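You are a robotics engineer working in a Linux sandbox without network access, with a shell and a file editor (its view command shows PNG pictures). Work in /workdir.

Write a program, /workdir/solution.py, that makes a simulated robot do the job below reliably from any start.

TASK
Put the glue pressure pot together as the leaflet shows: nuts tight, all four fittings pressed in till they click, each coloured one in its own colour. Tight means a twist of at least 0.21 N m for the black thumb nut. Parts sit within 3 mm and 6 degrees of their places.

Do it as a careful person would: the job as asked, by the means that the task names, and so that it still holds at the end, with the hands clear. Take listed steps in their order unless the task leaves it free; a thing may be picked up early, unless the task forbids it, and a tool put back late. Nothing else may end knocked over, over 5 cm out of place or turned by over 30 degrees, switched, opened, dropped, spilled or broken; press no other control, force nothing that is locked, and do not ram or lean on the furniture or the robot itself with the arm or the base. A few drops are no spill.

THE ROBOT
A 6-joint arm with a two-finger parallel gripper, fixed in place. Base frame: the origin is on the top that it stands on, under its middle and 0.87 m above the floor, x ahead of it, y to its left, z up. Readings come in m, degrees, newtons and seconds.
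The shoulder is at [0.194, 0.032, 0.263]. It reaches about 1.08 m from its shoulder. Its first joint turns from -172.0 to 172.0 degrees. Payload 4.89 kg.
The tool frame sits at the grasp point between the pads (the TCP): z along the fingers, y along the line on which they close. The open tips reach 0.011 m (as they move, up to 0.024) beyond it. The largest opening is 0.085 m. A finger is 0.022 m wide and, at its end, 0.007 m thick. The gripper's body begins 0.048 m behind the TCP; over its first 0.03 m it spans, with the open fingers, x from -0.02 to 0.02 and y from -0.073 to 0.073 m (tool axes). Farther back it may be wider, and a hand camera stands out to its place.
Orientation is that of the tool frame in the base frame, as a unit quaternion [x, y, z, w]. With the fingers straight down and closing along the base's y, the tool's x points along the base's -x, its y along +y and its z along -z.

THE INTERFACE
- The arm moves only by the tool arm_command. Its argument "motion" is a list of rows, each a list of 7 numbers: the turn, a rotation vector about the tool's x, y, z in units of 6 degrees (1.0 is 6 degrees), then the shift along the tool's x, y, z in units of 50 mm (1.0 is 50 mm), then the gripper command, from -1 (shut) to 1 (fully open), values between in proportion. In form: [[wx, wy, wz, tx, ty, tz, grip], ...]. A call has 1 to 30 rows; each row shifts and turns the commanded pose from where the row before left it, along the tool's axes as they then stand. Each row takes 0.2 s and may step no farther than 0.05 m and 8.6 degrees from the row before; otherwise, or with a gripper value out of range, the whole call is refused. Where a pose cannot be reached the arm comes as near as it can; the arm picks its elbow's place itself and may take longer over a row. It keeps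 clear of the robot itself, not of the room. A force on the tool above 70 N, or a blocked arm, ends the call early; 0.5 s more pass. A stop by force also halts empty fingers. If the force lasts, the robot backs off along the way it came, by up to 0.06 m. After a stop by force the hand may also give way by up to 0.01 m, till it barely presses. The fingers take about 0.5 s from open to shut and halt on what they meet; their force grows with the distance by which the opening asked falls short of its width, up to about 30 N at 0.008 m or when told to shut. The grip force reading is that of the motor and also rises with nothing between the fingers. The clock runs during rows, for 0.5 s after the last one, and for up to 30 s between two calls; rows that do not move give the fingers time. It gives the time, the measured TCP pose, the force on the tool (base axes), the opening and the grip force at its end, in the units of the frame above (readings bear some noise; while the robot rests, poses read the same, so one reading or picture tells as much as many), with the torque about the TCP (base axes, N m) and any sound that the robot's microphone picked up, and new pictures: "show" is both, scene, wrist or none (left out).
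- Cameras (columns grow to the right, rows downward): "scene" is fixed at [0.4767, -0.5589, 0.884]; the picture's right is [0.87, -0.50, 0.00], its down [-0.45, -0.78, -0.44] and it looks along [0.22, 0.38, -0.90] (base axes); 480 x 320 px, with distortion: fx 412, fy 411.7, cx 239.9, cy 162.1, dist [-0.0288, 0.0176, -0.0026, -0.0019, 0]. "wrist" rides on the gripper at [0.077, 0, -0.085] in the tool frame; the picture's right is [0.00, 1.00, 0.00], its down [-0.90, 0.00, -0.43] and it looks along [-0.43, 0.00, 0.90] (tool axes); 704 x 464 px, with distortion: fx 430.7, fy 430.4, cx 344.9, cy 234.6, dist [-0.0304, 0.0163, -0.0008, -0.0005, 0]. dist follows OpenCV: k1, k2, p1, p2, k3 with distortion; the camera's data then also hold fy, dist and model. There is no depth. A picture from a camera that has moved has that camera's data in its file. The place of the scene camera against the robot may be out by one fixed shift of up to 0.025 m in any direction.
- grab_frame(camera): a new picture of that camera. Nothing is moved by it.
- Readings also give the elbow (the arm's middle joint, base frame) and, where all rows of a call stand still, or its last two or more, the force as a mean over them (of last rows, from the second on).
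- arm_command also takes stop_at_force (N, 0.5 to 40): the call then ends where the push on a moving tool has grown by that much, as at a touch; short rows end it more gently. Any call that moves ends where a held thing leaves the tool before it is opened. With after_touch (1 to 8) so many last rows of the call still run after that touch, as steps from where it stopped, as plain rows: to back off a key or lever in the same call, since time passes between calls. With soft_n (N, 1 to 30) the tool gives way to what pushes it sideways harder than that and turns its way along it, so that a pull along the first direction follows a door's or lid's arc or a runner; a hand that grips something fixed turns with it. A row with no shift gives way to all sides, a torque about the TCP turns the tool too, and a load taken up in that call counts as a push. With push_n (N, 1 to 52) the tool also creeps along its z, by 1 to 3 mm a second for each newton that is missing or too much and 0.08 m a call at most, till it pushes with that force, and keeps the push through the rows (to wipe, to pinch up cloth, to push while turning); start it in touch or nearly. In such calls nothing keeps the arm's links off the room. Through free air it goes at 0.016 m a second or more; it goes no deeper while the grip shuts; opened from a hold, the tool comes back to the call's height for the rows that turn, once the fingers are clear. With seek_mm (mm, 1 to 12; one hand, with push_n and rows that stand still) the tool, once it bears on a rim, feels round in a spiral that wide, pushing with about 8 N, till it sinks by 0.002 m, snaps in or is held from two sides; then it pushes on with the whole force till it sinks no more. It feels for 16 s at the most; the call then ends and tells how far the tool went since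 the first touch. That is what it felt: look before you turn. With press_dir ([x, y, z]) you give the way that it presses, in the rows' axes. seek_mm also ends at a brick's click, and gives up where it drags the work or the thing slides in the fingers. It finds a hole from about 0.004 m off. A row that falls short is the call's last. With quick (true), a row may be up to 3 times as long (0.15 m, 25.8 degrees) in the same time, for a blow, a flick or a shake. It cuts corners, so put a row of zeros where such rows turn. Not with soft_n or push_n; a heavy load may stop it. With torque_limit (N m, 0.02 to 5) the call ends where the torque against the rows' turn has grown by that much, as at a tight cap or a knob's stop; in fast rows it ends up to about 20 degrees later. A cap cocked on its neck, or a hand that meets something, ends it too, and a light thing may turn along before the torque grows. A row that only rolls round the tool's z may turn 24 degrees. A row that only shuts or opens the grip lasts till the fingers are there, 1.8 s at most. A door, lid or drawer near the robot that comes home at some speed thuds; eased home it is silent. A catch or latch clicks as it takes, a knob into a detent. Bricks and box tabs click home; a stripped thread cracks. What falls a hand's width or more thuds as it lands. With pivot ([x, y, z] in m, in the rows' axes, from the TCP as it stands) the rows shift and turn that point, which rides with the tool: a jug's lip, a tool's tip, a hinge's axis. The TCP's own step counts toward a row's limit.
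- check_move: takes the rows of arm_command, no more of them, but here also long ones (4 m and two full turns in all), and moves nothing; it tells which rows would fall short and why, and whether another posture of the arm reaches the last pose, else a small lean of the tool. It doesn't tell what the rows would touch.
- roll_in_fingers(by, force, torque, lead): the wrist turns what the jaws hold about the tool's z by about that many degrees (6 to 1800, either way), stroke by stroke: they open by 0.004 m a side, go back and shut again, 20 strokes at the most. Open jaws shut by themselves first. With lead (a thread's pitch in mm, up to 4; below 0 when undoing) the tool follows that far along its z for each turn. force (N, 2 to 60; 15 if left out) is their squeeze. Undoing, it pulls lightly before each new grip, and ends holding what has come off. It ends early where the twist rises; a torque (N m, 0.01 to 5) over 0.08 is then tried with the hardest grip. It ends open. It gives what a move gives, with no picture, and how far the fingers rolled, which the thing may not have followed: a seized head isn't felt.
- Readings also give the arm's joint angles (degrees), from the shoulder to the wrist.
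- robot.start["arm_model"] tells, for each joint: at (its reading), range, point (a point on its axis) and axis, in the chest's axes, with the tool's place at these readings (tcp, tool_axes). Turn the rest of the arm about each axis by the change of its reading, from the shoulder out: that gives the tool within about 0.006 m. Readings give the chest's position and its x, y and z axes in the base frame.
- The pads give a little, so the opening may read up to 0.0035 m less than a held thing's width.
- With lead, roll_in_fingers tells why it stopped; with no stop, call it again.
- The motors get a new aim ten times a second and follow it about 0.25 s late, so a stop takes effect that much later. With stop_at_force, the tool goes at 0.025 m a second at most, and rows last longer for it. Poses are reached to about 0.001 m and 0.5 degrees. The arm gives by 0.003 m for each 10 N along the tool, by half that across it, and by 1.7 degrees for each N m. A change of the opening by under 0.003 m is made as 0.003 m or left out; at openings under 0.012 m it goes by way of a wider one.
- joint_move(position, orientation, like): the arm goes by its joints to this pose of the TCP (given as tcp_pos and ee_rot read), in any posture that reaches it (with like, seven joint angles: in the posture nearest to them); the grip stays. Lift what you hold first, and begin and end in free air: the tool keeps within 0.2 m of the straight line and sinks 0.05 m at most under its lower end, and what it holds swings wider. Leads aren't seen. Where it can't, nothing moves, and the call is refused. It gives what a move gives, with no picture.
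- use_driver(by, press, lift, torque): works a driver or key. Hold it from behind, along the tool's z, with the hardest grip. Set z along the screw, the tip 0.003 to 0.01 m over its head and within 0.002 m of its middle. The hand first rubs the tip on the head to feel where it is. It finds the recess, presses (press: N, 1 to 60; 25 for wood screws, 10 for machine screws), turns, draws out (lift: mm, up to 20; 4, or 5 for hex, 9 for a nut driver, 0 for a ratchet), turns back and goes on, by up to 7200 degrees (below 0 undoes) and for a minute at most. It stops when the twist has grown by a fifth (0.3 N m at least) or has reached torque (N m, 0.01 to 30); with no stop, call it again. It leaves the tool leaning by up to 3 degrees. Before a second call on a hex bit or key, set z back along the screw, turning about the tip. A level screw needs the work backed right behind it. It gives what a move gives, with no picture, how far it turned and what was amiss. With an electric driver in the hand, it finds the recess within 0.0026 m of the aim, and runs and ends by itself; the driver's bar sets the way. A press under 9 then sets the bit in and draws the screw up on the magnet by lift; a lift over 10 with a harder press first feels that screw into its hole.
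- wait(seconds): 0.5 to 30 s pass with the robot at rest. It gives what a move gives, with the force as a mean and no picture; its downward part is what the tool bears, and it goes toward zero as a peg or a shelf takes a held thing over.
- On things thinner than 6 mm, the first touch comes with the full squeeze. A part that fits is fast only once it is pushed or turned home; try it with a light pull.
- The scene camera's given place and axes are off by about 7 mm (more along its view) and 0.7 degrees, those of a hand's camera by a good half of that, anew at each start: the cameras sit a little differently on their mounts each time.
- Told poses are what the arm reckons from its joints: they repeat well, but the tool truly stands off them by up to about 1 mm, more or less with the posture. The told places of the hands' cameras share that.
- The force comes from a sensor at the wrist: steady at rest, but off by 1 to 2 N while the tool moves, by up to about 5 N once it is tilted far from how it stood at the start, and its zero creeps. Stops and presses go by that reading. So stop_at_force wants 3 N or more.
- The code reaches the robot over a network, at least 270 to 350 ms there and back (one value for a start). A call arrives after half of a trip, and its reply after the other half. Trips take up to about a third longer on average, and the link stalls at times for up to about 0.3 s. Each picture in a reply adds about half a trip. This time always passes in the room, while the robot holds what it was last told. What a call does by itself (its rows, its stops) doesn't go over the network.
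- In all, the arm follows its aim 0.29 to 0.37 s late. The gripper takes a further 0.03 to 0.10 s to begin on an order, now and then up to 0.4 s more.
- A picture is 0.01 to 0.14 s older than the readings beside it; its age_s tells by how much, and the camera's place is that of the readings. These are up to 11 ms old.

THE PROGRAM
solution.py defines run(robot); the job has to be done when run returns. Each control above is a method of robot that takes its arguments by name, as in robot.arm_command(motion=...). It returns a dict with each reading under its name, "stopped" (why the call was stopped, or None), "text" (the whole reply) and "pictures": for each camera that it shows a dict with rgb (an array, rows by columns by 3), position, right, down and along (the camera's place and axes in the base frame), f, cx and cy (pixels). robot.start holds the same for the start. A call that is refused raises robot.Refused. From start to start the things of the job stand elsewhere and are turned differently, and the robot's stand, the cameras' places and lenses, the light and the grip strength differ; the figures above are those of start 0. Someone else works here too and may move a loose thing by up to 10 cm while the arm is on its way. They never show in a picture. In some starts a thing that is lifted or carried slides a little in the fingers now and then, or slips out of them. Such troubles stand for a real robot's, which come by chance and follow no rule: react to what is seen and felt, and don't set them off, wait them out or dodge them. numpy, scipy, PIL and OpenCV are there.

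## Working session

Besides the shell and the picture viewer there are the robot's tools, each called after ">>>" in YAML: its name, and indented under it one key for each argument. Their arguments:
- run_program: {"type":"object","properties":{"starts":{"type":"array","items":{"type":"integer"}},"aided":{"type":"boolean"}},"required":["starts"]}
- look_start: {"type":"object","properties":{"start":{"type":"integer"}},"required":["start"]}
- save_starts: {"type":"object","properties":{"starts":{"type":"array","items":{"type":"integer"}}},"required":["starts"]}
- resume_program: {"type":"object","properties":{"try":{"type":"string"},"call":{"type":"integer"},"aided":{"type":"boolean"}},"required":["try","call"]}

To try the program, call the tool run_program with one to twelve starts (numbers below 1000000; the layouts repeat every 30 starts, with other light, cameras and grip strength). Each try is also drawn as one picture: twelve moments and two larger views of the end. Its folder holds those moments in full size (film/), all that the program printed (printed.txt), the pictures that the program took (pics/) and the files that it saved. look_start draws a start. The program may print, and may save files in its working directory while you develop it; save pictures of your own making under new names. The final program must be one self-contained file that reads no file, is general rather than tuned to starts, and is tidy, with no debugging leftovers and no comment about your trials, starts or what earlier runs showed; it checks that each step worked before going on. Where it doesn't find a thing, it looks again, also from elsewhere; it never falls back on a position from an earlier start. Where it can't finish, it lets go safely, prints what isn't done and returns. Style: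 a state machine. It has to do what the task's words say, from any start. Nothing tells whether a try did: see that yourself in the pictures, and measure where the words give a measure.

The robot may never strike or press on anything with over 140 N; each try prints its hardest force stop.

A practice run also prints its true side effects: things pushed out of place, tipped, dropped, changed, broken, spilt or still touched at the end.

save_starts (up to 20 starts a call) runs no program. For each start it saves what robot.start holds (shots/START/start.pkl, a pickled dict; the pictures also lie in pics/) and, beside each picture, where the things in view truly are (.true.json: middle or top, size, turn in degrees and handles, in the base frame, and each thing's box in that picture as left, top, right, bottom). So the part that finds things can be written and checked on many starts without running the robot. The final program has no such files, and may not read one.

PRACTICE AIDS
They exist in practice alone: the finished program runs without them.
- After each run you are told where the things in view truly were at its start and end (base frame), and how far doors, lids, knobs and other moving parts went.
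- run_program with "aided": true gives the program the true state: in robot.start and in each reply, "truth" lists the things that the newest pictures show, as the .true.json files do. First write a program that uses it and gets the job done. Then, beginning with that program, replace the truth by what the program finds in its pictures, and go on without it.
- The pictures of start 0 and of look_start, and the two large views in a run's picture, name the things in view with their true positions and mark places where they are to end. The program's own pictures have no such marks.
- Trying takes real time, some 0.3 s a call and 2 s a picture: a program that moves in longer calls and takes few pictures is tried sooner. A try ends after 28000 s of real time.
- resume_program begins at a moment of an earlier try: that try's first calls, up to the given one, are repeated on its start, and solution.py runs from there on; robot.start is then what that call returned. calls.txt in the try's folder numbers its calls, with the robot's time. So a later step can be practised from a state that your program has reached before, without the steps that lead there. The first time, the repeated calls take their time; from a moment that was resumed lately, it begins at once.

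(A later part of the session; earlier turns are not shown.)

```bash
cd /workdir && cat src/g_job.py
```

```text
# ---------------------------------------------------------------- the job

@dataclass(frozen=True)
class Step:
    """A part and its seat on the pot. Lengths are in mm, the level from the pot's foot."""
    kind: Kind
    level: float
    entry: float
    out: float = 0
    at: float = 0
    drop: float = 0

    @property
    def pose(self):
        return Pose((heading(self.at) * self.out + UP * self.level) * MM)


STEPS = (Step(STRAINER, 14, 6), Step(GASKET, 105, 5, drop=6), Step(LID, 113, 24),
         *(Step(WASHER, 121, 16, STUD_CIRCLE, at) for at in STUDS),
         *(Step(NUT, 136.3, 1, STUD_CIRCLE, at) for at in STUDS),
         Step(RISER, 71.5, 71),
         *(Step(kind, 114.5, 12, PORT_CIRCLE, PORTS[colour])
           for kind, colour in ((REGULATOR, 'blue'), (GAUGE, 'dark'), (VALVE, 'red'))))
FITTINGS = (RISER, REGULATOR, GAUGE, VALVE)
NUT_DOWN = 128.5 * MM
SNUG, TIGHT = 0.08, 0.32
SURE_ON_POT = 0.45
PATIENCE = 10

State = Enum('State', 'SURVEY ORIENT CALIBRATE TAKE_STOCK NEXT_STEP LOCATE SEARCH APPROACH GRASP CARRY AIM SEAT '
                      'THREAD PRESS RELEASE CHECK PRESS_TOP TIGHTEN BACK_OFF FIND_POT GIVE_UP FINISH')


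class Job:
    """The state machine. Each state is a method that gives the next one, or raises a Setback."""

    def __init__(self, robot):
        self.robot, self.arm = robot, Arm(robot)
        self.bench = Bench(self.arm.tool.pos[2] - 0.05)
        self.planner = Planner(self.bench, self.arm.kinematics)
        self.steps, self.tightened, self.setbacks = list(STEPS), False, 0
        self.fallback = State.SURVEY    # where to go on after a setback
        self.views = []                 # of the whole bench
        self.part = None                # that is being worked on
        self.shunned = []               # lines along which the fingers have been tried on it
        self.leads = None               # where it might be, once it is lost
        self.ledges = None              # edges of boards beside it
        self.stage = 0                  # which of its berths it is bound for
        self.grip = None                # its pose in the tool frame
        self.origin = None              # the tool's pose when it was taken
        self.tried = False              # whether there has been a setback since then
        self.berth = self.goal = self.view = None

    def run(self):
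        state = State.SURVEY
        while state:
            try:
                state = getattr(self, state.name.lower())()
            except (Setback, self.robot.Refused) as trouble:
                print(f'{state.name}: {trouble}')
                self.setbacks += 1
                state = (State.BACK_OFF if self.setbacks <= PATIENCE
                         else State.GIVE_UP if self.setbacks <= 2 * PATIENCE else self.report())

    # ---- helpers

    @property
    def step(self):
        return self.steps[0]

    @property
    def held(self):
        return self.arm.tool @ self.grip

    @property
    def load(self):
        """Points all over the hand, as it is and as it will be, and what it holds."""
        if self.arm.holding:
            return np.r_[hand_points(self.part.kind.loosened(self.grip)), self.grip(self.part.kind.shape.hull)]
        return np.concatenate([hand_points(width) for width in {round(self.arm.opening, 3), round(self.arm.width, 3)}])

    def go(self, tool, look=False):
        """Travel to a pose; where that lies under the lugs of the pot, come in from the side."""
        self.duck_out()
        aside = self.bench.way_out(tool(self.load))
        view = self.arm.travel(tool + aside, self.load, self.bench.tubes(), look and not aside.any())
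        return self.arm.glide(tool, look) if aside.any() else view

    def duck_out(self):
        aside = self.bench.way_out(self.arm.tool(self.load))
        if aside.any():
            low = self.arm.tool(self.load)[:, 2].min()
            raised = self.arm.tool + UP * max(0, self.bench.floor + HOVER - low)
            self.arm.arrive(between(self.arm.tool, raised, 0.01) + between(raised, raised + aside, 0.01), False)

    def rise(self):
        self.duck_out()
        self.arm.glide(self.arm.tool + UP * headroom(self.arm.tool(self.load), self.bench.tubes()))

    def look(self, target, yaw, distance, lean=0):
        return self.go(self.planner.viewpoint(target, yaw, distance, lean, self.load), look=True)

    def looks(self, wishes):
        """The views wished for, as far as there is a place to take them from."""
        for wish in wishes:
            try:
                tool = self.planner.viewpoint(*wish, self.load)
            except Setback:
                continue
            yield self.go(tool, look=True)

    def sweep(self, centre, offset=0):
        """Wide views of a place, and then of all round it."""
        self.arm.opening = WIDEST
        outward = self.arm.kinematics.bearing(centre)
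        targets = [centre] + [centre + 0.26 * heading(outward + offset + 60 * k) for k in range(6)]
        return self.looks([(target, 0, 0.42, -15) for target in targets])

    def track(self, view, in_the_way=()):
        """Follow the pot, which gives way a little when it is worked on."""
        base = self.bench.base
        shape = base.kind.shape
        others = [(part.kind.shape, part.pose) for part in self.bench.assembly if part.kind is not base.kind] + list(in_the_way)
        poses = [fit([view], shape, pose, (3, 3, 1, 0.01, 0.01, 3), others)
                 for pose in (base.pose, settle(view, shape, base.pose, 8 * MM, 0, others, coloured=False)[1])]
        support, pose = ranked((view.support(shape, pose, others).mean(), pose) for pose in poses)[0]
        if support < 0.3:
            raise Setback('the pot is not where it was')
        self.bench.move_base(pose)

    def berths(self):
        """Where the part may go: to its seat; failing that, to stand on a free spot; failing that, to lie on a roomy one."""
        kind, homes = self.step.kind, self.bench.homes
        entry, drop = (kind.holder.height / MM, 3) if kind.holder else (0, 10)
        roomy = [home.pose.pos for home in homes if home.kind in (LID, GASKET) or home.kind is kind is STRAINER]
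        return ([Berth(self.bench.pot @ self.step.pose, self.step.entry, self.step.drop, final=True)],
                [Berth(home.pose, entry, drop) for home in homes if home.kind.holder is kind.holder],
                [Berth(Pose(spot, about_z(self.arm.kinematics.bearing(spot) + 180)), 0, 10, tilt)
                 for spot in roomy if max(kind.rests) > 80 for tilt in range(kind.rests[1], 181, 8)])

    def choose_berth(self):
        """Settle where the held part goes and how it is turned there, as it now lies in the fingers."""
        for self.stage, berths in list(enumerate(self.berths()))[self.stage:]:
            placing = self.planner.placing(self.part.kind, self.grip, berths, self.goal or self.arm.tool, steady=0.3 if self.goal else 0.02)
            if placing:
                self.berth, self.goal = placing[1], placing[2] @ self.grip.inverse
                return
        raise Setback(f'there is no place to bring the {self.part.kind.name} to')

    def hunt(self, place):
        """Parts of the kind wanted that are not accounted for: round a place, then at the foot of the pot, then all over."""
        kind, bench, tried = self.step.kind, self.bench, []
        top = bench.pot(UP * (121 if bench.base.kind is LID else self.step.level + 3) * MM)
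        outward = self.arm.kinematics.bearing(top)
        foot = self.looks([(bench.pot.pos + 0.09 * heading(outward + angle), angle + 180, 0.27, 5) for angle in range(0, 360, 60)])
        for count, view in enumerate(itertools.chain(self.sweep(place), foot, self.sweep(bench.pot.pos, 30))):
            others, tilts = bench.things(), kind.rests if count < 7 else kind.tilts
            below = find(view, kind, np.r_[place[:2], bench.floor - 3 * MM], 0.6, tilts=tilts, others=others, count=8)
            above = comb(view, kind, top, 0.07, others) if kind is WASHER else find(view, kind, top, 0.08, tilts=tilts, others=others)
            for rating, pose in distinct(kind, below + [(rating * kind.sure / SURE_ON_POT, pose) for rating, pose in above]):
                lead = Part(kind, pose)
                known = any(other.kind is kind and length((other.middle - lead.middle)[:2]) < 20 * MM
                            for other in bench.loose + tried)
                if rating > 0.75 * kind.sure and not known:
                    tried.append(lead)
                    yield lead

    def lose(self, place):
        """Begin a search for the part, which was last known to be at this place."""
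        self.bench.loose = [part for part in self.bench.loose if part is not self.part]
        self.leads, self.part, self.shunned = self.hunt(np.r_[place[:2], self.bench.floor]), None, []
        return State.SEARCH

    def in_seat(self, pose):
        """Whether a part at this pose sits where the present step wants it."""
        miss = (self.bench.pot @ self.step.pose).inverse @ pose
        centred = length(miss.pos[:2]) < 8 * MM and abs(miss.yaw) < 6 if self.step.kind is LID else length(miss.pos[:2]) < 2.5 * MM
        return centred and abs(miss.pos[2]) < 2.5 * MM and miss.tilt < 3

    def enter(self, pose):
        """Count the part as one with the pot."""
        self.part, self.fallback = Part(self.step.kind, self.bench.pot.inverse @ pose.level), State.CHECK
        self.bench.fitted.append(self.part)

    def tick_off(self, pose):
        """Take the part as seen in its seat. The lid, once it is over the studs, tells where the pot has given way to."""
        if self.step.kind is LID:
            self.bench.pot = (pose @ self.step.pose.inverse).level
        self.part.pose = self.bench.pot.inverse @ pose.level
        if self.step.kind in FITTINGS and not self.arm.clicked:
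            return State.PRESS_TOP
        self.steps.pop(0)
        return State.NEXT_STEP

    def report(self):
        missing = [f'fit the {step.kind.name}' for step in self.steps] + ['tighten the nuts'] * (not self.tightened)
        print('Not done: ' + ', '.join(missing) + '.' if missing else 'The pressure pot is put together.')

    # ---- getting to know the bench

    def survey(self):
        """Find the pot where the scene camera looks, and take pictures all round it from high up."""
        scene = self.robot.start['pictures']['scene']
        hint = scene['position'] - np.array(scene['along']) * (scene['position'][2] + 0.05) / scene['along'][2]
        for view in self.sweep(hint):
            found = find(view, POT, hint, 0.35, spread=0.15, count=3)
            if found and found[0][0] > POT.sure:
                self.bench.pot = found[0][1]
                self.bench.floor = self.bench.pot.pos[2] + LEAFLET_HEIGHT + 0.02
                self.views = list(self.sweep(self.bench.pot.pos))
                return State.ORIENT
        raise Setback('the pot is nowhere to be seen')

    def orient(self):
        """Tell the pot's front by its label, and the leaflet by the same tint of paper."""
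        label = np.array([heading(LABEL + angle) * 54.6 + UP * z for angle in range(-30, 31, 5) for z in (40, 45, 50)]) * MM
        watcher = self.robot.start['pictures']['scene']['position']
        for pot in sorted((self.bench.pot.spun(angle) for angle in (0, 120, 240)), key=lambda pot: length(pot(label[19]) - watcher)):
            view = self.look(pot(UP * 0.07), pot.yaw + LABEL + 180 - self.arm.kinematics.bearing(pot.pos), 0.44, 5)
            pot = fit([view], POT.shape, settle(view, POT.shape, pot, 0.03, 0.03)[1], (5, 5, 10, 1, 1, 5))
            v, u, _ = view.pixels(pot(label))
            if view.rate(POT.shape, pot)[0] > POT.sure and view.colours[COLOURS.index('teal')][v, u].mean() < 0.4:
                self.bench.pot = pot.level
                self.bench.floor = pot.pos[2] + 15 * MM
                self.views.append(view)
                self.bench.map_leaflet(self.views, np.median(view.tint[v, u], axis=0))
                return State.CALIBRATE
        raise Setback('the label of the pot is nowhere to be seen')

    def calibrate(self):
        """Learn how the camera truly sits on the hand, from views all round the lid."""
        def sight(view, place, reach):
            return max(find(view, LID, place, reach, spread=0.03, count=3), default=(0, None), key=lambda entry: entry[0])

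        rating, lid = max((sight(view, self.bench.pot.pos, 0.6) for view in self.views), key=lambda entry: entry[0])
        if rating < LID.sure:
            raise Setback('the lid is nowhere to be seen')
        views, poses = [], []
        for yaw, distance, lean in ((-130, 0.2, 0), (-50, 0.24, 10), (-10, 0.19, -20), (40, 0.2, 0), (130, 0.2, -10)):
            views.append(self.look(lid(LID.shape.middle), yaw, distance, lean))
            rating, pose = sight(views[-1], lid.pos, 0.15)
            if rating < LID.sure:
                raise Setback('the lid is not where it was')
            poses.append(fit(views[-1:], LID.shape, pose, (5, 5, 10, 0.01, 0.01, 5)))
        change = np.r_[np.concatenate([np.c_[np.eye(3), -view.told.rot] for view in views]), 0.05 * np.eye(6)[3:]]
        rough = np.linalg.lstsq(change, np.r_[np.concatenate([pose.pos for pose in poses]), 0, 0, 0], rcond=None)[0]
        mount, lid = calibrate(views, LID.shape, Pose(rough[:3], poses[2].rot), Pose(rough[3:]), (5, 4, 3, 3, 2, 2, 1.5, 1.5, 1.5))
        if min(view.support(LID.shape, lid).mean() for view in views) < 0.4:
            raise Setback('the views of the lid do not agree')
        self.arm.mount, self.bench.floor = mount, lid.pos[2]
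        for view in self.views:
            view.camera = view.told @ mount
        self.fallback = State.TAKE_STOCK
        return State.TAKE_STOCK

    def take_stock(self):
        """Measure the pot, and list the loose parts. If any is missing, look round once more."""
        bench = self.bench
        views = [self.look(bench.pot(UP * 0.1), yaw, 0.24, -10) for yaw in (50, -50)]
        pot = settle(views[0], POT.shape, bench.pot, 0.03, 0.03)[1]
        rating, pot = triangulate(views, POT, pot)
        if rating < POT.sure:
            raise Setback('the pot does not show clearly')
        bench.pot, wanted = pot, Counter(step.kind for step in STEPS)
        missing = [kind for kind in wanted if bench.take_stock(self.views, kind, wanted[kind]) < wanted[kind]]
        if missing:
            self.views += self.sweep(pot.pos, 30)
            for kind in missing:
                bench.take_stock(self.views, kind, wanted[kind])
        for part in bench.loose:
            if not part.kind.holder:
                part.pose.pos[2] = bench.floor
        bench.homes, self.views = list(bench.loose), []
        return State.NEXT_STEP

    # ---- fitting a part

    def next_step(self):
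        """Go on with the leaflet's next step."""
        self.setbacks, self.shunned, self.leads, self.part, self.arm.clicked = 0, [], None, None, False
        if not self.steps:
            return State.FINISH
        if self.step.kind in FITTINGS and not self.tightened:
            self.fallback = State.TIGHTEN
            return State.TIGHTEN
        self.fallback = State.LOCATE
        known = [part for part in self.bench.loose if part.kind is self.step.kind]
        self.part = min(known, key=lambda part: length(part.middle - self.bench.pot.pos), default=None)
        return State.LOCATE

    def locate(self):
        """Measure the part from two sides, or if it has strayed, from more of the sides that the pot leaves open."""
        if not self.part:
            return State.SEARCH if self.leads else self.lose(self.arm.tool.pos)
        bench, lead, kind = self.bench, self.part, self.part.kind
        stray, inward = lead not in bench.homes, bench.pot.pos - lead.middle
        facing = bearing_of(inward) - self.arm.kinematics.bearing(lead.middle) if stray and length(inward[:2]) < 0.16 else 0
        distance, self.arm.opening = 0.26 if kind.shape.radius > 0.03 else 0.19, 50 * MM
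        angles = (((-45, 1, -5), (45, 1, -5)) if not stray else
                  ((-80, 1.3, 0), (-25, 1, 15), (25, 1.5, -10), (80, 1, 5)) if length(inward[:2]) > 0.05 else
                  ((-80, 1.3, -10), (0, 1.3, -22), (80, 1.3, -10)))
        views = list(self.looks([(lead.middle, facing + yaw + 5 * self.setbacks, farther * distance, lean) for yaw, farther, lean in angles]))
        rating, pose = identify(views, lead, stray, bench.around(lead.middle, but=lead))
        bench.loose = [part for part in bench.loose if part is not lead]
        if rating < (kind.sure if lead.foot[2] < bench.floor + 0.05 else SURE_ON_POT):
            return self.lose(lead.middle) if self.leads is None else State.SEARCH
        if kind is GAUGE and pose.tilt < 8:
            pose = pose.spun(needle_yaw(views[-1], pose) - pose.yaw)
        lead.pose = pose
        self.leads, self.part = None, bench.note(kind, pose)
        self.ledges = bench.ledges(views, self.part)
        if self.in_seat(pose):
            bench.loose.remove(self.part)
            self.enter(pose)
            return self.tick_off(pose)
        return State.APPROACH

    def search(self):
        """Follow up the next thing that looks like the lost part."""
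        lead = next(self.leads, None)
        if not lead:
            self.part, self.setbacks = None, self.setbacks + PATIENCE // 2
            raise Setback(f'the {self.step.kind.name} is nowhere to be seen')
        self.part = self.bench.note(lead.kind, lead.pose)
        return State.LOCATE

    def approach(self):
        """Choose a grasp, go just above it, and see that the part is still there."""
        part, shape = self.part, self.part.kind.shape
        for self.stage, berths in list(enumerate(self.berths()))[part.pose.tilt > 8:]:
            tool = berths and self.planner.grasp(part, berths, self.shunned, self.ledges)
            if tool:
                break
        else:
            raise Setback(f'there is no way to take the {part.kind.name}')
        self.grip = tool.inverse @ part.pose
        self.shunned.append(tool.rot[:, 1])
        self.arm.opening = part.kind.spread(self.grip)
        view = self.go(hover(tool, hand_points(self.arm.opening), part), look=True)
        others = self.bench.around(part.middle, but=part)
        pose = fit([view], shape, part.pose, (2, 2, 1, 0.3, 0.3, 2), others, windows=(8, 6, 4, 3, 2, 2))
        support = view.support(shape, pose, others)
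        if support.mean() < 0.25 and len(support) > 15:
            self.shunned.pop()
            raise Setback(f'the {part.kind.name} is not where it was')
        self.goal, part.pose = tool + (pose.pos - part.pose.pos), pose
        return State.GRASP

    def grasp(self):
        """Come down over the part, close on it and ease it up. If a finger lands on a board's edge, hold it higher."""
        arm, kind, span = self.arm, self.part.kind, self.part.kind.span(self.grip)
        if arm.feel(self.goal, 6, 5 * MM):
            if arm.tool.pos[2] - self.goal.pos[2] > 10 * MM:
                raise Setback(f'something is in the way of the {kind.name}')
            arm.glide(arm.tool + UP * (tip(span) - tip(arm.width) + 0.5 * MM))
        arm.grip(0)
        if abs(arm.width - span) > 4.5 * MM:
            raise Setback(f'the fingers did not close on the {kind.name}')
        self.grip, self.origin = arm.tool.inverse @ self.part.pose, arm.tool
        self.grip.pos[1] = (self.goal.inverse @ self.part.pose).pos[1]
        self.bench.loose.remove(self.part)
        arm.holding, arm.clicked = span, False
        if arm.feel(arm.tool + UP * 8 * MM, 15, 2 * MM):
            arm.let_go(kind.spread(self.grip))
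            self.bench.loose.append(self.part)
            raise Setback(f'the {kind.name} is stuck')
        self.goal, self.tried = None, False
        return State.CARRY

    def carry(self):
        """Bring the part over its berth, high enough to pass over all that is there."""
        self.choose_berth()
        height = max((self.berth.entry + 20) * MM, headroom(self.goal(self.load), self.bench.tubes()))
        self.view = self.go(self.goal + UP * height, look=True)
        return State.AIM

    def aim(self):
        """See the part in the fingers and its seat in one picture, and line them up."""
        arm, kind = self.arm, self.part.kind
        for _ in range(5):
            support, pose = in_hand(self.view, kind, self.held)
            if support < kind.plain and self.berth.final:
                print(f'The {kind.name} sits badly in the fingers.')
                self.stage, self.goal = 1, None
                return State.CARRY
            if support >= kind.plain:
                self.grip = arm.tool.inverse @ pose
            if self.berth.final:
                self.track(self.view, [(kind.shape, pose)])
            self.choose_berth()
            above = self.goal + UP * (self.berth.entry + 5) * MM
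            off = length(above(self.grip.pos) - self.held.pos), length(turn_of(above.rot @ arm.tool.rot.T)) / DEG
            if off[0] < 1.5 * MM and off[1] < 1.5:
                break
            self.view = arm.glide(above, look=True) if off[0] < 30 * MM and off[1] < 14 else self.go(above, look=True)
        return State.SEAT

    def seat(self):
        """Lower the part till it bears, and feel for the way in if it has caught on the rim."""
        arm, berth, kind = self.arm, self.berth, self.part.kind

        def caught():
            return (arm.tool.pos[2] - self.goal.pos[2]) / MM > max(3.3, min(berth.entry / 3, 5), berth.drop)

        if not arm.feel(self.goal + UP * (-5 if berth.final else -15) * MM, 4) and berth.final and kind is NUT:
            self.stage, self.goal = 1, None
            raise Setback('the nut does not bear on its stud')
        if berth.entry and caught():
            arm.seek(-UP)
            arm.feel(arm.tool + UP * (self.goal.pos[2] - 5 * MM - arm.tool.pos[2]), 5)
            if caught():
                raise Setback(f'the {kind.name} does not go in')
        if not berth.final:
            return State.RELEASE
        return State.THREAD if kind is NUT else State.PRESS if kind in FITTINGS else State.RELEASE

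    def thread(self):
        """Start the nut on its stud, and try it with a light pull."""
        arm = self.arm
        arm.screw(240, self.held)
        start = arm.tool
        arm.feel(start + UP * 5 * MM, 4, MM)
        if arm.tool.pos[2] - start.pos[2] > 2.5 * MM:
            self.goal = None
            raise Setback('the nut did not take the thread')
        return State.RELEASE

    def press(self):
        self.arm.feel(self.arm.tool + UP * -13 * MM, 32, MM)
        return State.RELEASE

    def release(self):
        kind, pose = self.part.kind, self.goal @ self.grip
        self.arm.let_go(kind.loosened(self.grip))
        if not self.berth.final:
            self.part, self.shunned = self.bench.note(kind, pose), []
            raise Setback(f'the {kind.name} has been put down, to be taken anew')
        self.enter(pose)
        self.rise()
        return State.CHECK

    def check(self):
        """See that the part sits in its place: from above, and from the sides if that does not show it."""
        bench, part, kind = self.bench, self.part, self.part.kind
        self.arm.opening = WIDEST
        target = bench.pot((part.pose.pos + UP * 0.11) / 2)
        for view in self.looks([(target, 0, 0.24, -18), (target, -70, 0.24, 10), (target, 70, 0.24, 10)]):
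            if kind is not LID:
                self.track(view)
            pose, others = bench.pot @ part.pose, [(other.kind.shape, other.pose) for other in bench.assembly[:-1]]
            if kind is LID:
                pose = settle(view, kind.shape, pose, 8 * MM, 0, others, coloured=False)[1]
                pose = pose.spun(twist(view, kind.shape, pose, others))
            pose = fit([view], kind.shape, pose, (2, 2, 1, 1, 1, 2), others)
            if self.in_seat(pose) and view.support(kind.shape, pose, others).mean() > kind.plain:
                return self.tick_off(pose)
        bench.fitted.remove(part)
        self.fallback, self.part = State.LOCATE, bench.note(kind, bench.pot @ part.pose)
        raise Setback(f'the {kind.name} does not seem to be in its place')

    def press_top(self):
        """Press a fitting that has not clicked home with the tips of the shut fingers."""
        arm, bench = self.arm, self.bench
        top = (bench.pot @ self.part.pose)(UP * self.part.kind.shape.height)
        tools = [Pose(top + UP * tip(0), hand(arm.kinematics.bearing(top) + yaw)) for yaw in range(-90, 90, 15)]
        tool = max(tools, key=lambda tool: clearance((tool + UP * 12 * MM)(hand_points(0.0)), bench.tubes()))
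        arm.grip(0)
        self.go(tool + UP * 12 * MM)
        arm.feel(tool + UP * -20 * MM, 40, 1.5 * MM)
        self.rise()
        if not arm.clicked:
            raise Setback(f'the {self.part.kind.name} has not clicked')
        return State.CHECK

    def tighten(self):
        """Run all nuts down, then go round tightening them till none turns any farther."""
        nuts = [part for part in self.bench.fitted if part.kind is NUT]
        for nut in nuts:
            self.drive(nut, SNUG)
        for _ in range(5):
            if max([self.drive(nut, TIGHT) for nut in nuts]) < 20:
                self.tightened = True
                return State.NEXT_STEP
        raise Setback('the nuts do not stay tight')

    def drive(self, nut, torque):
        """Turn a nut till it takes the torque; gives the degrees that this took."""
        arm, bench, total = self.arm, self.bench, 0.0

        def over():
            place = bench.pot(nut.pose.pos + UP * (NUT.hold - NUT.reach) * MM)
            return Pose(place + UP * tip(NUT.width * MM), hand(arm.kinematics.bearing(place)))

        arm.opening = NUT.spread(Pose())
        self.track(self.go(over() + UP * 30 * MM, look=True))
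        arm.feel(over(), 6, 5 * MM)
        if arm.tool.pos[2] - over().pos[2] > 3 * MM:
            raise Setback('something is in the way of a nut')
        for _ in range(5):
            rolled, tight = arm.roll(900, torque)
            total += rolled
            nut.pose.pos[2] = max(NUT_DOWN, nut.pose.pos[2] - rolled / 360 * THREAD * MM)
            if tight:
                self.rise()
                return total
        raise Setback('a nut turns without getting tight')

    # ---- trouble, and the end

    def back_off(self):
        """Get clear after a setback. A held part is tried once more, and then put down to be taken anew."""
        arm = self.arm
        if arm.holding:
            if self.tried:
                self.stage, self.goal = max(self.stage, 1), None
            self.tried = True
            self.rise()
            return State.CARRY
        if arm.opening < 10 * MM and self.part:
            arm.let_go(self.part.kind.spread(self.grip))
        self.rise()
        if self.fallback is State.LOCATE and self.part not in self.bench.loose:
            self.lose(arm.tool.pos)
        return State.FIND_POT if self.bench.homes else self.fallback

    def find_pot(self):
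        """See where the pot stands, for it may have been pushed; then take the step up again."""
        base = self.bench.base
        for view in self.sweep(base.middle):
            with suppress(Setback):
                self.track(view)
                return self.fallback
            for rating, pose in find(view, base.kind, base.foot, 0.2, count=3)[:1]:
                if rating > base.kind.sure:
                    self.bench.move_base(base.pose.spun(wrap(pose.yaw - base.pose.yaw, base.kind.period)) + (pose.pos - base.pose.pos) * [1, 1, 0])
                    self.track(self.look(self.bench.base.middle, 0, 0.28, -10))
                    return self.fallback
        raise Setback('the pot is nowhere to be seen')

    def give_up(self):
        """Put what is in the fingers back where it came from."""
        if self.arm.holding:
            self.go(self.origin + UP * 45 * MM)
            self.arm.feel(self.origin + UP * -10 * MM, 4)
            self.arm.let_go(self.part.kind.loosened(self.grip))
        return State.FINISH

    def finish(self):
        self.rise()
        self.arm.glide(self.arm.tool + UP * 0.08)
        return self.report()


def run(robot):
    Job(robot).run()
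```

```bash
cd /workdir && cat src/a_geometry.py src/b_hand.py src/c_shapes.py
```

```text
"""Puts the glue pressure pot together as its leaflet shows.

The wrist camera finds the parts by laying their outlines on its pictures. A state machine (Job) takes each
part through locate, approach, grasp, carry, seat, fasten and check, and goes back where a check fails.
"""
import itertools
import math
from collections import Counter
from contextlib import suppress
from dataclasses import dataclass
from enum import Enum
from functools import cached_property, lru_cache

import cv2
import numpy as np
from scipy.spatial.transform import Rotation

MM = 1e-3
DEG = math.pi / 180
UP = np.array([0.0, 0.0, 1.0])
FLIP = np.diag([-1.0, 1.0, -1.0])


# ---------------------------------------------------------------- geometry

def turn(vector):
    return cv2.Rodrigues(np.asarray(vector, float))[0]


def turn_of(rot):
    return Rotation.from_matrix(rot).as_rotvec()


def about_z(degrees):
    c, s = math.cos(degrees * DEG), math.sin(degrees * DEG)
    return np.array([[c, -s, 0], [s, c, 0], [0, 0, 1]])


def heading(degrees):
    return about_z(degrees)[:, 0]


def bearing_of(vector):
    return math.atan2(vector[1], vector[0]) / DEG


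def wrap(angle, period=360.0):
    return (angle + period / 2) % period - period / 2


def length(vector):
    return float(np.linalg.norm(vector))


def unit(vectors):
    return vectors / (np.linalg.norm(vectors, axis=-1, keepdims=True) + 1e-12)


def align(a, b):
    """The rotation vector that takes direction a to direction b."""
    axis = np.cross(a, b)
    if length(axis) < 1e-9:
        return np.zeros(3) if a @ b > 0 else math.pi * unit(np.cross(a, [1.0, 0.1, 0.0]))
    return unit(axis) * math.atan2(length(axis), a @ b)


def hand(yaw, lean=0.0):
    """Fingers down, the camera behind them as seen along yaw; lean tips them forward."""
    return about_z(yaw) @ turn([0, -lean * DEG, 0]) @ FLIP


def split(rot):
    """A tool orientation as its yaw and the rotation vector of its lean."""
    lean = align(-UP, rot[:, 2])
    return bearing_of((turn(-lean) @ rot @ FLIP)[:, 0]), lean


def slant(rot):
    """How many degrees the fingers point away from straight down."""
    return length(split(rot)[1]) / DEG


def disc(radius, step):
    """Level offsets on a square grid, out to a radius."""
    line = np.arange(-(radius // step), radius // step + 1) * step
    grid = np.stack(np.meshgrid(line, line, [0.0]), -1).reshape(-1, 3)
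    return grid[np.linalg.norm(grid, axis=1) <= radius + 1e-9]


class Pose:
    def __init__(self, pos=(0, 0, 0), rot=np.eye(3)):
        self.pos, self.rot = np.array(pos, float), rot

    def __matmul__(self, other):
        return Pose(self(other.pos), self.rot @ other.rot)

    def __call__(self, points):
        return np.asarray(points) @ self.rot.T + self.pos

    def __add__(self, shift):
        return Pose(self.pos + shift, self.rot)

    def spun(self, degrees):
        return Pose(self.pos, self.rot @ about_z(degrees))

    def turned(self, vector, about):
        rot = turn(vector)
        return Pose(about + rot @ (self.pos - about), rot @ self.rot)

    @property
    def inverse(self):
        return Pose(-self.rot.T @ self.pos, self.rot.T)

    @property
    def level(self):
        return Pose(self.pos, about_z(self.yaw))

    @property
    def axis(self):
        return self.rot[:, 2]

    @property
    def tilt(self):
        return math.acos(np.clip(self.rot[2, 2], -1, 1)) / DEG

    @property
    def yaw(self):
        return bearing_of((turn(align(self.axis, UP)) @ self.rot)[:, 0])


# ---------------------------------------------------------------- the hand's own shape

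WIDEST = 85 * MM
CAMERA = np.array([77, 0, -85]) * MM
SIGHT = np.array([-0.43, 0, 0.903])
BODY = [(-20, 20, -73, 73, -78, -48, 12), (-42, 42, -45, 45, -200, -78, 20),
        (-55, -42, -20, 20, -120, -80, 12), (42, 96, -23, 23, -112, -68, 12)]


def tip(width):
    """How far the finger tips reach beyond the TCP."""
    return float(np.interp(width / MM, [17, 30, 42, 64, 85], [24, 23.4, 22, 18, 11])) * MM


def finger_boxes(width):
    """Boxes (x, x, y, y, z, z, point spacing) in mm round the fingers, in the tool frame."""
    half, end = width / MM / 2, tip(width) / MM
    sections = ((11, 7, end - 10, end, 4), (11, 13, -20, end - 10, 7), (18, 35, -48, -20, 12))
    return [(-x, x, *sorted((side * half, side * (half + out))), back, front, pitch)
            for side in (-1, 1) for x, out, back, front, pitch in sections]


@lru_cache(None)
def hand_points(width):
    """Points all over the hand at this opening, in the tool frame."""
    shells = []
    for *limits, pitch in BODY + finger_boxes(width):
        limits = np.reshape(limits, (3, 2))
        lines = [np.linspace(low, high, max(2, round((high - low) / pitch) + 1)) for low, high in limits]
        grid = np.stack(np.meshgrid(*lines), -1).reshape(-1, 3)
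        shells.append(grid[(grid[:, :, None] == limits).any(axis=(1, 2))])
    return np.concatenate(shells) * MM


def clearance(points, tubes):
    """The least gap, up to 20 mm, between points and upright tubes (rows of x, y, bore, radius, bottom, top)."""
    middle = points[:, :2].mean(0)
    spread = np.linalg.norm(points[:, :2] - middle, axis=1).max()
    near = np.linalg.norm(tubes[:, :2] - middle, axis=1) - tubes[:, 3] < spread + 20 * MM
    x, y, bore, radius, bottom, top = tubes[near & (tubes[:, 5] > points[:, 2].min() - 20 * MM)].T
    points = points[points[:, 2] < top.max(initial=-9) + 20 * MM]
    radial = np.hypot(points[:, :1] - x, points[:, 1:2] - y)
    aside = np.maximum(radial - radius, np.where(bore > 0, bore - radial, -9))
    beyond = np.maximum(points[:, 2:] - top, bottom - points[:, 2:])
    gaps = np.hypot(aside.clip(0), beyond.clip(0)) + np.maximum(aside, beyond).clip(None, 0)
    return gaps.min(initial=20 * MM)


def headroom(points, tubes):
    """How far the points have to be raised to pass over the tubes with room to spare."""
    aside = np.hypot(points[:, :1] - tubes[:, 0], points[:, 1:2] - tubes[:, 1]) - tubes[:, 3] - 15 * MM
    return max(0.0, (tubes[:, 5] + 20 * MM - 3 * aside.clip(0) - points[:, 2:]).max())


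# ---------------------------------------------------------------- shapes of the parts

@dataclass(frozen=True)
class Tube:
    """A piece of a part, in mm, parallel to the part's axis and `out` away from it toward `at`."""
    radius: float
    bottom: float
    top: float
    colour: str = None
    bore: float = 0.0
    out: float = 0.0
    at: float = 0.0
    corners: int = 0        # a hexagon or a fluted knob, with its corners at `peak`
    peak: float = 0.0
    fillets: tuple = (0, 0)
    face: str = None        # the colour of the top, where the wall only mirrors what is near
    filler: bool = False    # takes up room, but has no edge of its own

    def rim(self, radius, shares):
        """Points at these shares of the way round, and the outward directions there."""
        spokes = lambda share: np.c_[np.sin(share * 2 * math.pi), np.cos(share * 2 * math.pi), 0 * share]
        points, outward = spokes(shares) * radius, spokes(shares)
        if self.corners and radius == self.radius:
            side, along = np.divmod(shares * 2 * self.corners, 1)
            a, b = (spokes(k / 2 / self.corners) * np.where(k % 2, radius, self.peak)[:, None] for k in (side, side + 1))
            points, outward = a + (b - a) * along[:, None], unit(np.cross(UP, b - a))
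        return heading(self.at) * self.out + points, outward


def spaced(span, pitch, least):
    count = max(least, round(span / pitch))
    return (np.arange(count) + 0.5) / count


class Shape:
    """A part's outline and coloured skin, as a camera would see them."""

    def __init__(self, *tubes):
        self.tubes = tubes
        self.table = MM * np.array([[*heading(t.at)[:2] * t.out, t.bore, t.radius, t.bottom, t.top] for t in tubes])
        self.height = self.table[:, 5].max()
        self.middle = UP * self.height / 2
        self.radius = max(t.out + max(t.radius, t.peak) for t in tubes) * MM
        self.pitch = max(1.5, self.radius / MM / 16)
        self.rims = np.concatenate([rows for tube in tubes if not tube.filler for rows in self.trace(tube)])
        self.skin = np.concatenate([self.paint(tube) for tube in tubes])
        self.hull = MM * np.concatenate([t.rim(t.radius, spaced(t.radius, 1.2, 12))[0] + UP * z
                                         for t in tubes for z in (t.bottom, t.top)])

    @cached_property
    def bulk(self):
        """Points spread evenly through the shape."""
        points = np.random.default_rng(0).uniform(self.hull.min(0), self.hull.max(0), (3000, 3))
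        return points[self.contains(points)]

    def trace(self, tube):
        """Rows of point, outward direction, way of the face and fillet along a tube's open rims."""
        for z, way, fillet in zip((tube.bottom, tube.top), (-1, 1), tube.fillets):
            for radius, side in ((tube.radius, 1), (tube.bore, -1))[:2 if tube.bore else 1]:
                points, outward = tube.rim(radius, spaced(radius * 6, self.pitch, 12) if side < 0 or not tube.corners
                                           else spaced(0, 1, 48))
                points, outward = (points + UP * z) * MM, outward * side
                rows = np.c_[points, outward, np.tile([way, fillet * MM], (len(points), 1))]
                yield rows[~self.contains(points + 0.2 * MM * (outward - way * UP))]

    def paint(self, tube):
        """Rows of point, outward direction and colour number on a tube's faces and wall."""
        rows, pitch = [], 2.5 * self.pitch
        for z, way, colour in ((tube.bottom, -1, tube.colour), (tube.top, 1, tube.face or tube.colour)):
            for share in spaced(tube.radius - tube.bore, pitch, 1) if colour else ():
                radius = tube.bore + (tube.radius - tube.bore) * share
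                points = tube.rim(radius, spaced(radius * 6, pitch, 6))[0] + UP * z
                rows += [[*p * MM, 0, 0, way, COLOURS.index(colour)] for p in points]
        for share in spaced(tube.top - tube.bottom, pitch, 1) if tube.colour and not tube.face == tube.colour else ():
            points, out = tube.rim(tube.radius, spaced(tube.radius * 6, pitch, 8))
            points += UP * (tube.bottom + (tube.top - tube.bottom) * share)
            rows += [[*p * MM, *o, COLOURS.index(tube.colour)] for p, o in zip(points, out)]
        return np.array(rows).reshape(-1, 7)

    def contains(self, points):
        x, y, bore, radius, bottom, top = self.table.T
        radial, z = np.hypot(points[:, :1] - x, points[:, 1:2] - y), points[:, 2:]
        return ((radial >= bore) & (radial < radius) & (z > bottom) & (z < top)).any(axis=1)

    def hides(self, points, eye):
        """Which of the points lie behind the shape, seen from the eye (both in its own frame)."""
        x, y, bore, radius, bottom, top = self.table.T
        ray = unit(eye - points) + 1e-9
        dx, dy, flat = points[:, :1] - x, points[:, 1:2] - y, (ray[:, :2] ** 2).sum(1, keepdims=True)
        middle = -(dx * ray[:, :1] + dy * ray[:, 1:2]) / flat
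        miss = dx ** 2 + dy ** 2 - middle ** 2 * flat
        outer, inner = (np.sqrt(np.maximum(r ** 2 - miss, 0) / flat) for r in (radius - 0.1 * MM, bore + 0.1 * MM))
        ends = np.stack([bottom + 0.1 * MM - points[:, 2:], top - 0.1 * MM - points[:, 2:]]) / ray[:, 2:]
        enter = np.maximum(np.maximum(ends.min(0), middle - outer), 0)
        leave = np.minimum(ends.max(0), middle + outer)
        return ((enter < leave) & ((enter < middle - inner) | (leave > middle + inner))).any(axis=1)

    def outline(self, eye):
        """Rows of point and direction along the edges that show."""
        rims = self.rims[~self.hides(self.rims[:, :3], eye)]
        points, outward, facing, fillet = rims[:, :3], rims[:, 3:6], rims[:, 6:7] * UP, rims[:, 7:]
        along, sight = np.cross(UP, outward), eye - points
        grazed = unit(np.cross(along, sight))
        grazed *= np.sign((grazed * (outward + facing)).sum(1, keepdims=True))
        shows = (fillet[:, 0] == 0) | ((sight * outward).sum(1) * (sight * facing).sum(1) < 0)
        walls = []
        for tube in self.tubes:
            to_eye = eye / MM - heading(tube.at) * tube.out
            if tube.filler or length(to_eye[:2]) < tube.radius:
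                continue
            grazing = 90 - bearing_of(to_eye) + np.array([-1, 1]) * math.acos(tube.radius / length(to_eye[:2])) / DEG
            shares = np.round(grazing / 360 * tube.corners) / tube.corners if tube.corners else grazing / 360
            feet = tube.rim(tube.radius, np.arange(6) / 6 if tube.corners == 6 else shares % 1)[0]
            low, high = tube.bottom + tube.fillets[0], tube.top - tube.fillets[1]
            walls += [[x * MM, y * MM, (low + (high - low) * share) * MM, 0, 0, 1]
                      for x, y, _ in feet for share in spaced(high - low, 1.5 * self.pitch, 1)]
        walls = np.reshape(walls, (-1, 6))
        return np.r_[np.c_[points + fillet * (grazed - outward - facing), along][shows], walls[~self.hides(walls[:, :3], eye)]]

    def surface(self, eye):
        rows = self.skin[(unit(eye - self.skin[:, :3]) * self.skin[:, 3:6]).sum(1) > 0.25]
        return rows[~self.hides(rows[:, :3], eye)]


STUDS = (90, 210, 330)
STUD_CIRCLE = 76
PORTS = {'red': 30, 'blue': 150, 'dark': 270}
PORT_CIRCLE = 40
LABEL = 270
NEEDLE = 225
THREAD = 1.25
LEAFLET_HEIGHT = 0.27


def lugs(radius, bottom, top, **more):
    return [tube for at in STUDS for tube in (
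        Tube(radius, bottom, top, out=STUD_CIRCLE, at=at, **more),
        Tube(7, bottom, top, out=63, at=at, filler=True),
        *(Tube(8, bottom, top, out=out, at=at + side * swing, filler=True)
          for side in (-1, 1) for out, swing in ((63, 9), (73, 9.8))))]


COLOURS = ('red', 'blue', 'yellow', 'teal', 'steel', 'dark', 'mesh')
STEM = Tube(4.75, 0, 13, 'yellow', fillets=(1.5, 0))
HOLDER = Shape(Tube(16, -3, 11, bore=6))


@dataclass(frozen=True, eq=False)
class Kind:
    """A sort of part: what it looks like, how it can lie and where it is held. Lengths are in mm."""
    name: str
    shape: Shape
    colour: str             # it is spotted by a patch of this colour,
    patch: tuple            # at this place on it
    size: float             # and of this radius
    sure: float             # the rating from which on a picture is taken to show it
    plain: float = 0.26     # the share of its outline that has to show where it is expected
    period: float = 0       # the degrees after which it looks the same again; 0 if it is round
    rests: tuple = (0,)     # the tilts at which it can lie still
    width: float = 0        # it is held where it is this wide,
    hold: float = 0         # at this height
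    aside: float = 0        # and this far from its axis,
    reach: float = 0        # with the finger tips this far beyond
    holder: Shape = None    # what it stands in at first

    @property
    def tilts(self):
        """The tilts that it may have if it leans on something."""
        return sorted({*self.rests, *(tilt for tilt in range(0, max(self.rests), 15) if min(abs(np.subtract(self.rests, tilt))) > 8)})

    def span(self, grip):
        """How far it keeps the pads apart, held at this pose in the tool frame: across, or end to end."""
        return self.shape.height if abs(grip.axis[1]) > 0.7 else self.width * MM

    def spread(self, grip):
        """The opening to come down over it with."""
        return min(self.span(grip) + 14 * MM, WIDEST)

    def loosened(self, grip):
        """The opening to let go of it with."""
        return min(self.span(grip) + 8 * MM, WIDEST)


POT = Kind('pot', Shape(
    Tube(69.8, 0, 6, 'teal'), Tube(54.5, 6, 14, filler=True), Tube(54.5, 14, 110, 'teal', bore=50.1),
    Tube(23.1, 14, 20, 'steel', bore=18.9), Tube(63.9, 99, 105, 'teal', bore=54.4), *lugs(12.3, 99, 105, colour='teal'),
    *(Tube(3.9, 105, 136.4, face='steel', out=STUD_CIRCLE, at=at) for at in STUDS)),
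    'teal', (0, 0, 90), 50, sure=0.25, period=120)
STRAINER = Kind('strainer', Shape(
    Tube(18, 0, 10, 'yellow', fillets=(3.5, 0)), Tube(17.1, 10, 66, 'mesh'), Tube(18, 66, 76, 'yellow', bore=8.8)),
    'yellow', (0, 0, 73), 18, sure=0.35, rests=(0, 90, 180), width=35, hold=68, reach=7)
GASKET = Kind('gasket', Shape(Tube(63.5, 0, 8, 'red', bore=55.2)),
              'red', (0, 0, 6), 63, sure=0.25, rests=(0, 15, 30, 45, 60), width=8.3, hold=4, aside=59.3, reach=2)
LID = Kind('lid', Shape(
    Tube(63.8, 0, 8), Tube(13, 8, 30, bore=5.2), *lugs(12.4, 0, 8, bore=4.75, face='steel'),
    *(Tube(10.9, 8, 14, colour, bore=5.2, out=PORT_CIRCLE, at=at) for colour, at in PORTS.items())),
    'blue', (*heading(PORTS['blue'])[:2] * PORT_CIRCLE, 14), 11, sure=0.25, plain=0.52, period=360,
    width=26, hold=22, reach=8)
WASHER = Kind('washer', Shape(Tube(11, 0, 8, 'steel', bore=4.4, face='steel')),
              'steel', (0, 0, 6), 11, sure=0.28, rests=(0, 90), width=22, hold=4.5, reach=2.5)
NUT = Kind('thumb nut', Shape(
    Tube(8.3, 0, 6, 'dark', bore=4.05), Tube(13.85, 6, 17, 'dark', bore=4.05, corners=12, peak=14.9)),
    'dark', (0, 0, 12), 14, sure=0.38, period=30, rests=(0, 44, 90, 180), width=29, hold=11.5, reach=6)
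RISER = Kind('riser pipe', Shape(
    Tube(4.85, 0, 71.2), Tube(10.4, 71.2, 89.2, 'yellow', corners=6, peak=12), Tube(3.9, 89.2, 107, 'yellow', fillets=(0, 1.5))),
    'yellow', (0, 0, 85), 12, sure=0.3, period=60, rests=(0, 86), width=21, hold=80, reach=4,
    holder=Shape(Tube(16, 0, 30, bore=6)))
REGULATOR = Kind('blue regulator', Shape(
    STEM, Tube(11.9, 13, 35.4), Tube(12.5, 35.4, 59, 'blue', corners=12, peak=13.1, fillets=(1.8, 2))),
    'blue', (0, 0, 50), 13, sure=0.3, period=30, rests=(0, 88, 180), width=26, hold=47, reach=9, holder=HOLDER)
GAUGE = Kind('black gauge', Shape(
    STEM, Tube(8, 13, 23.6, 'yellow', corners=6, peak=9.2), Tube(19.9, 23.6, 42.7, 'dark', fillets=(1.2, 1.2)),
    Tube(18.1, 42.7, 43, face='steel')),
    'steel', (0, 0, 40), 18, sure=0.42, rests=(0, 57, 90, 180), width=40, hold=33, reach=8, holder=HOLDER)
VALVE = Kind('red valve', Shape(
    STEM, Tube(8.66, 13, 22.8, 'yellow', corners=6, peak=10), Tube(8.85, 22.8, 47, 'red', fillets=(0, 2.5))),
    'red', (0, 0, 36), 10, sure=0.28, period=60, rests=(0, 91, 180), width=18, hold=35, reach=9, holder=HOLDER)
```

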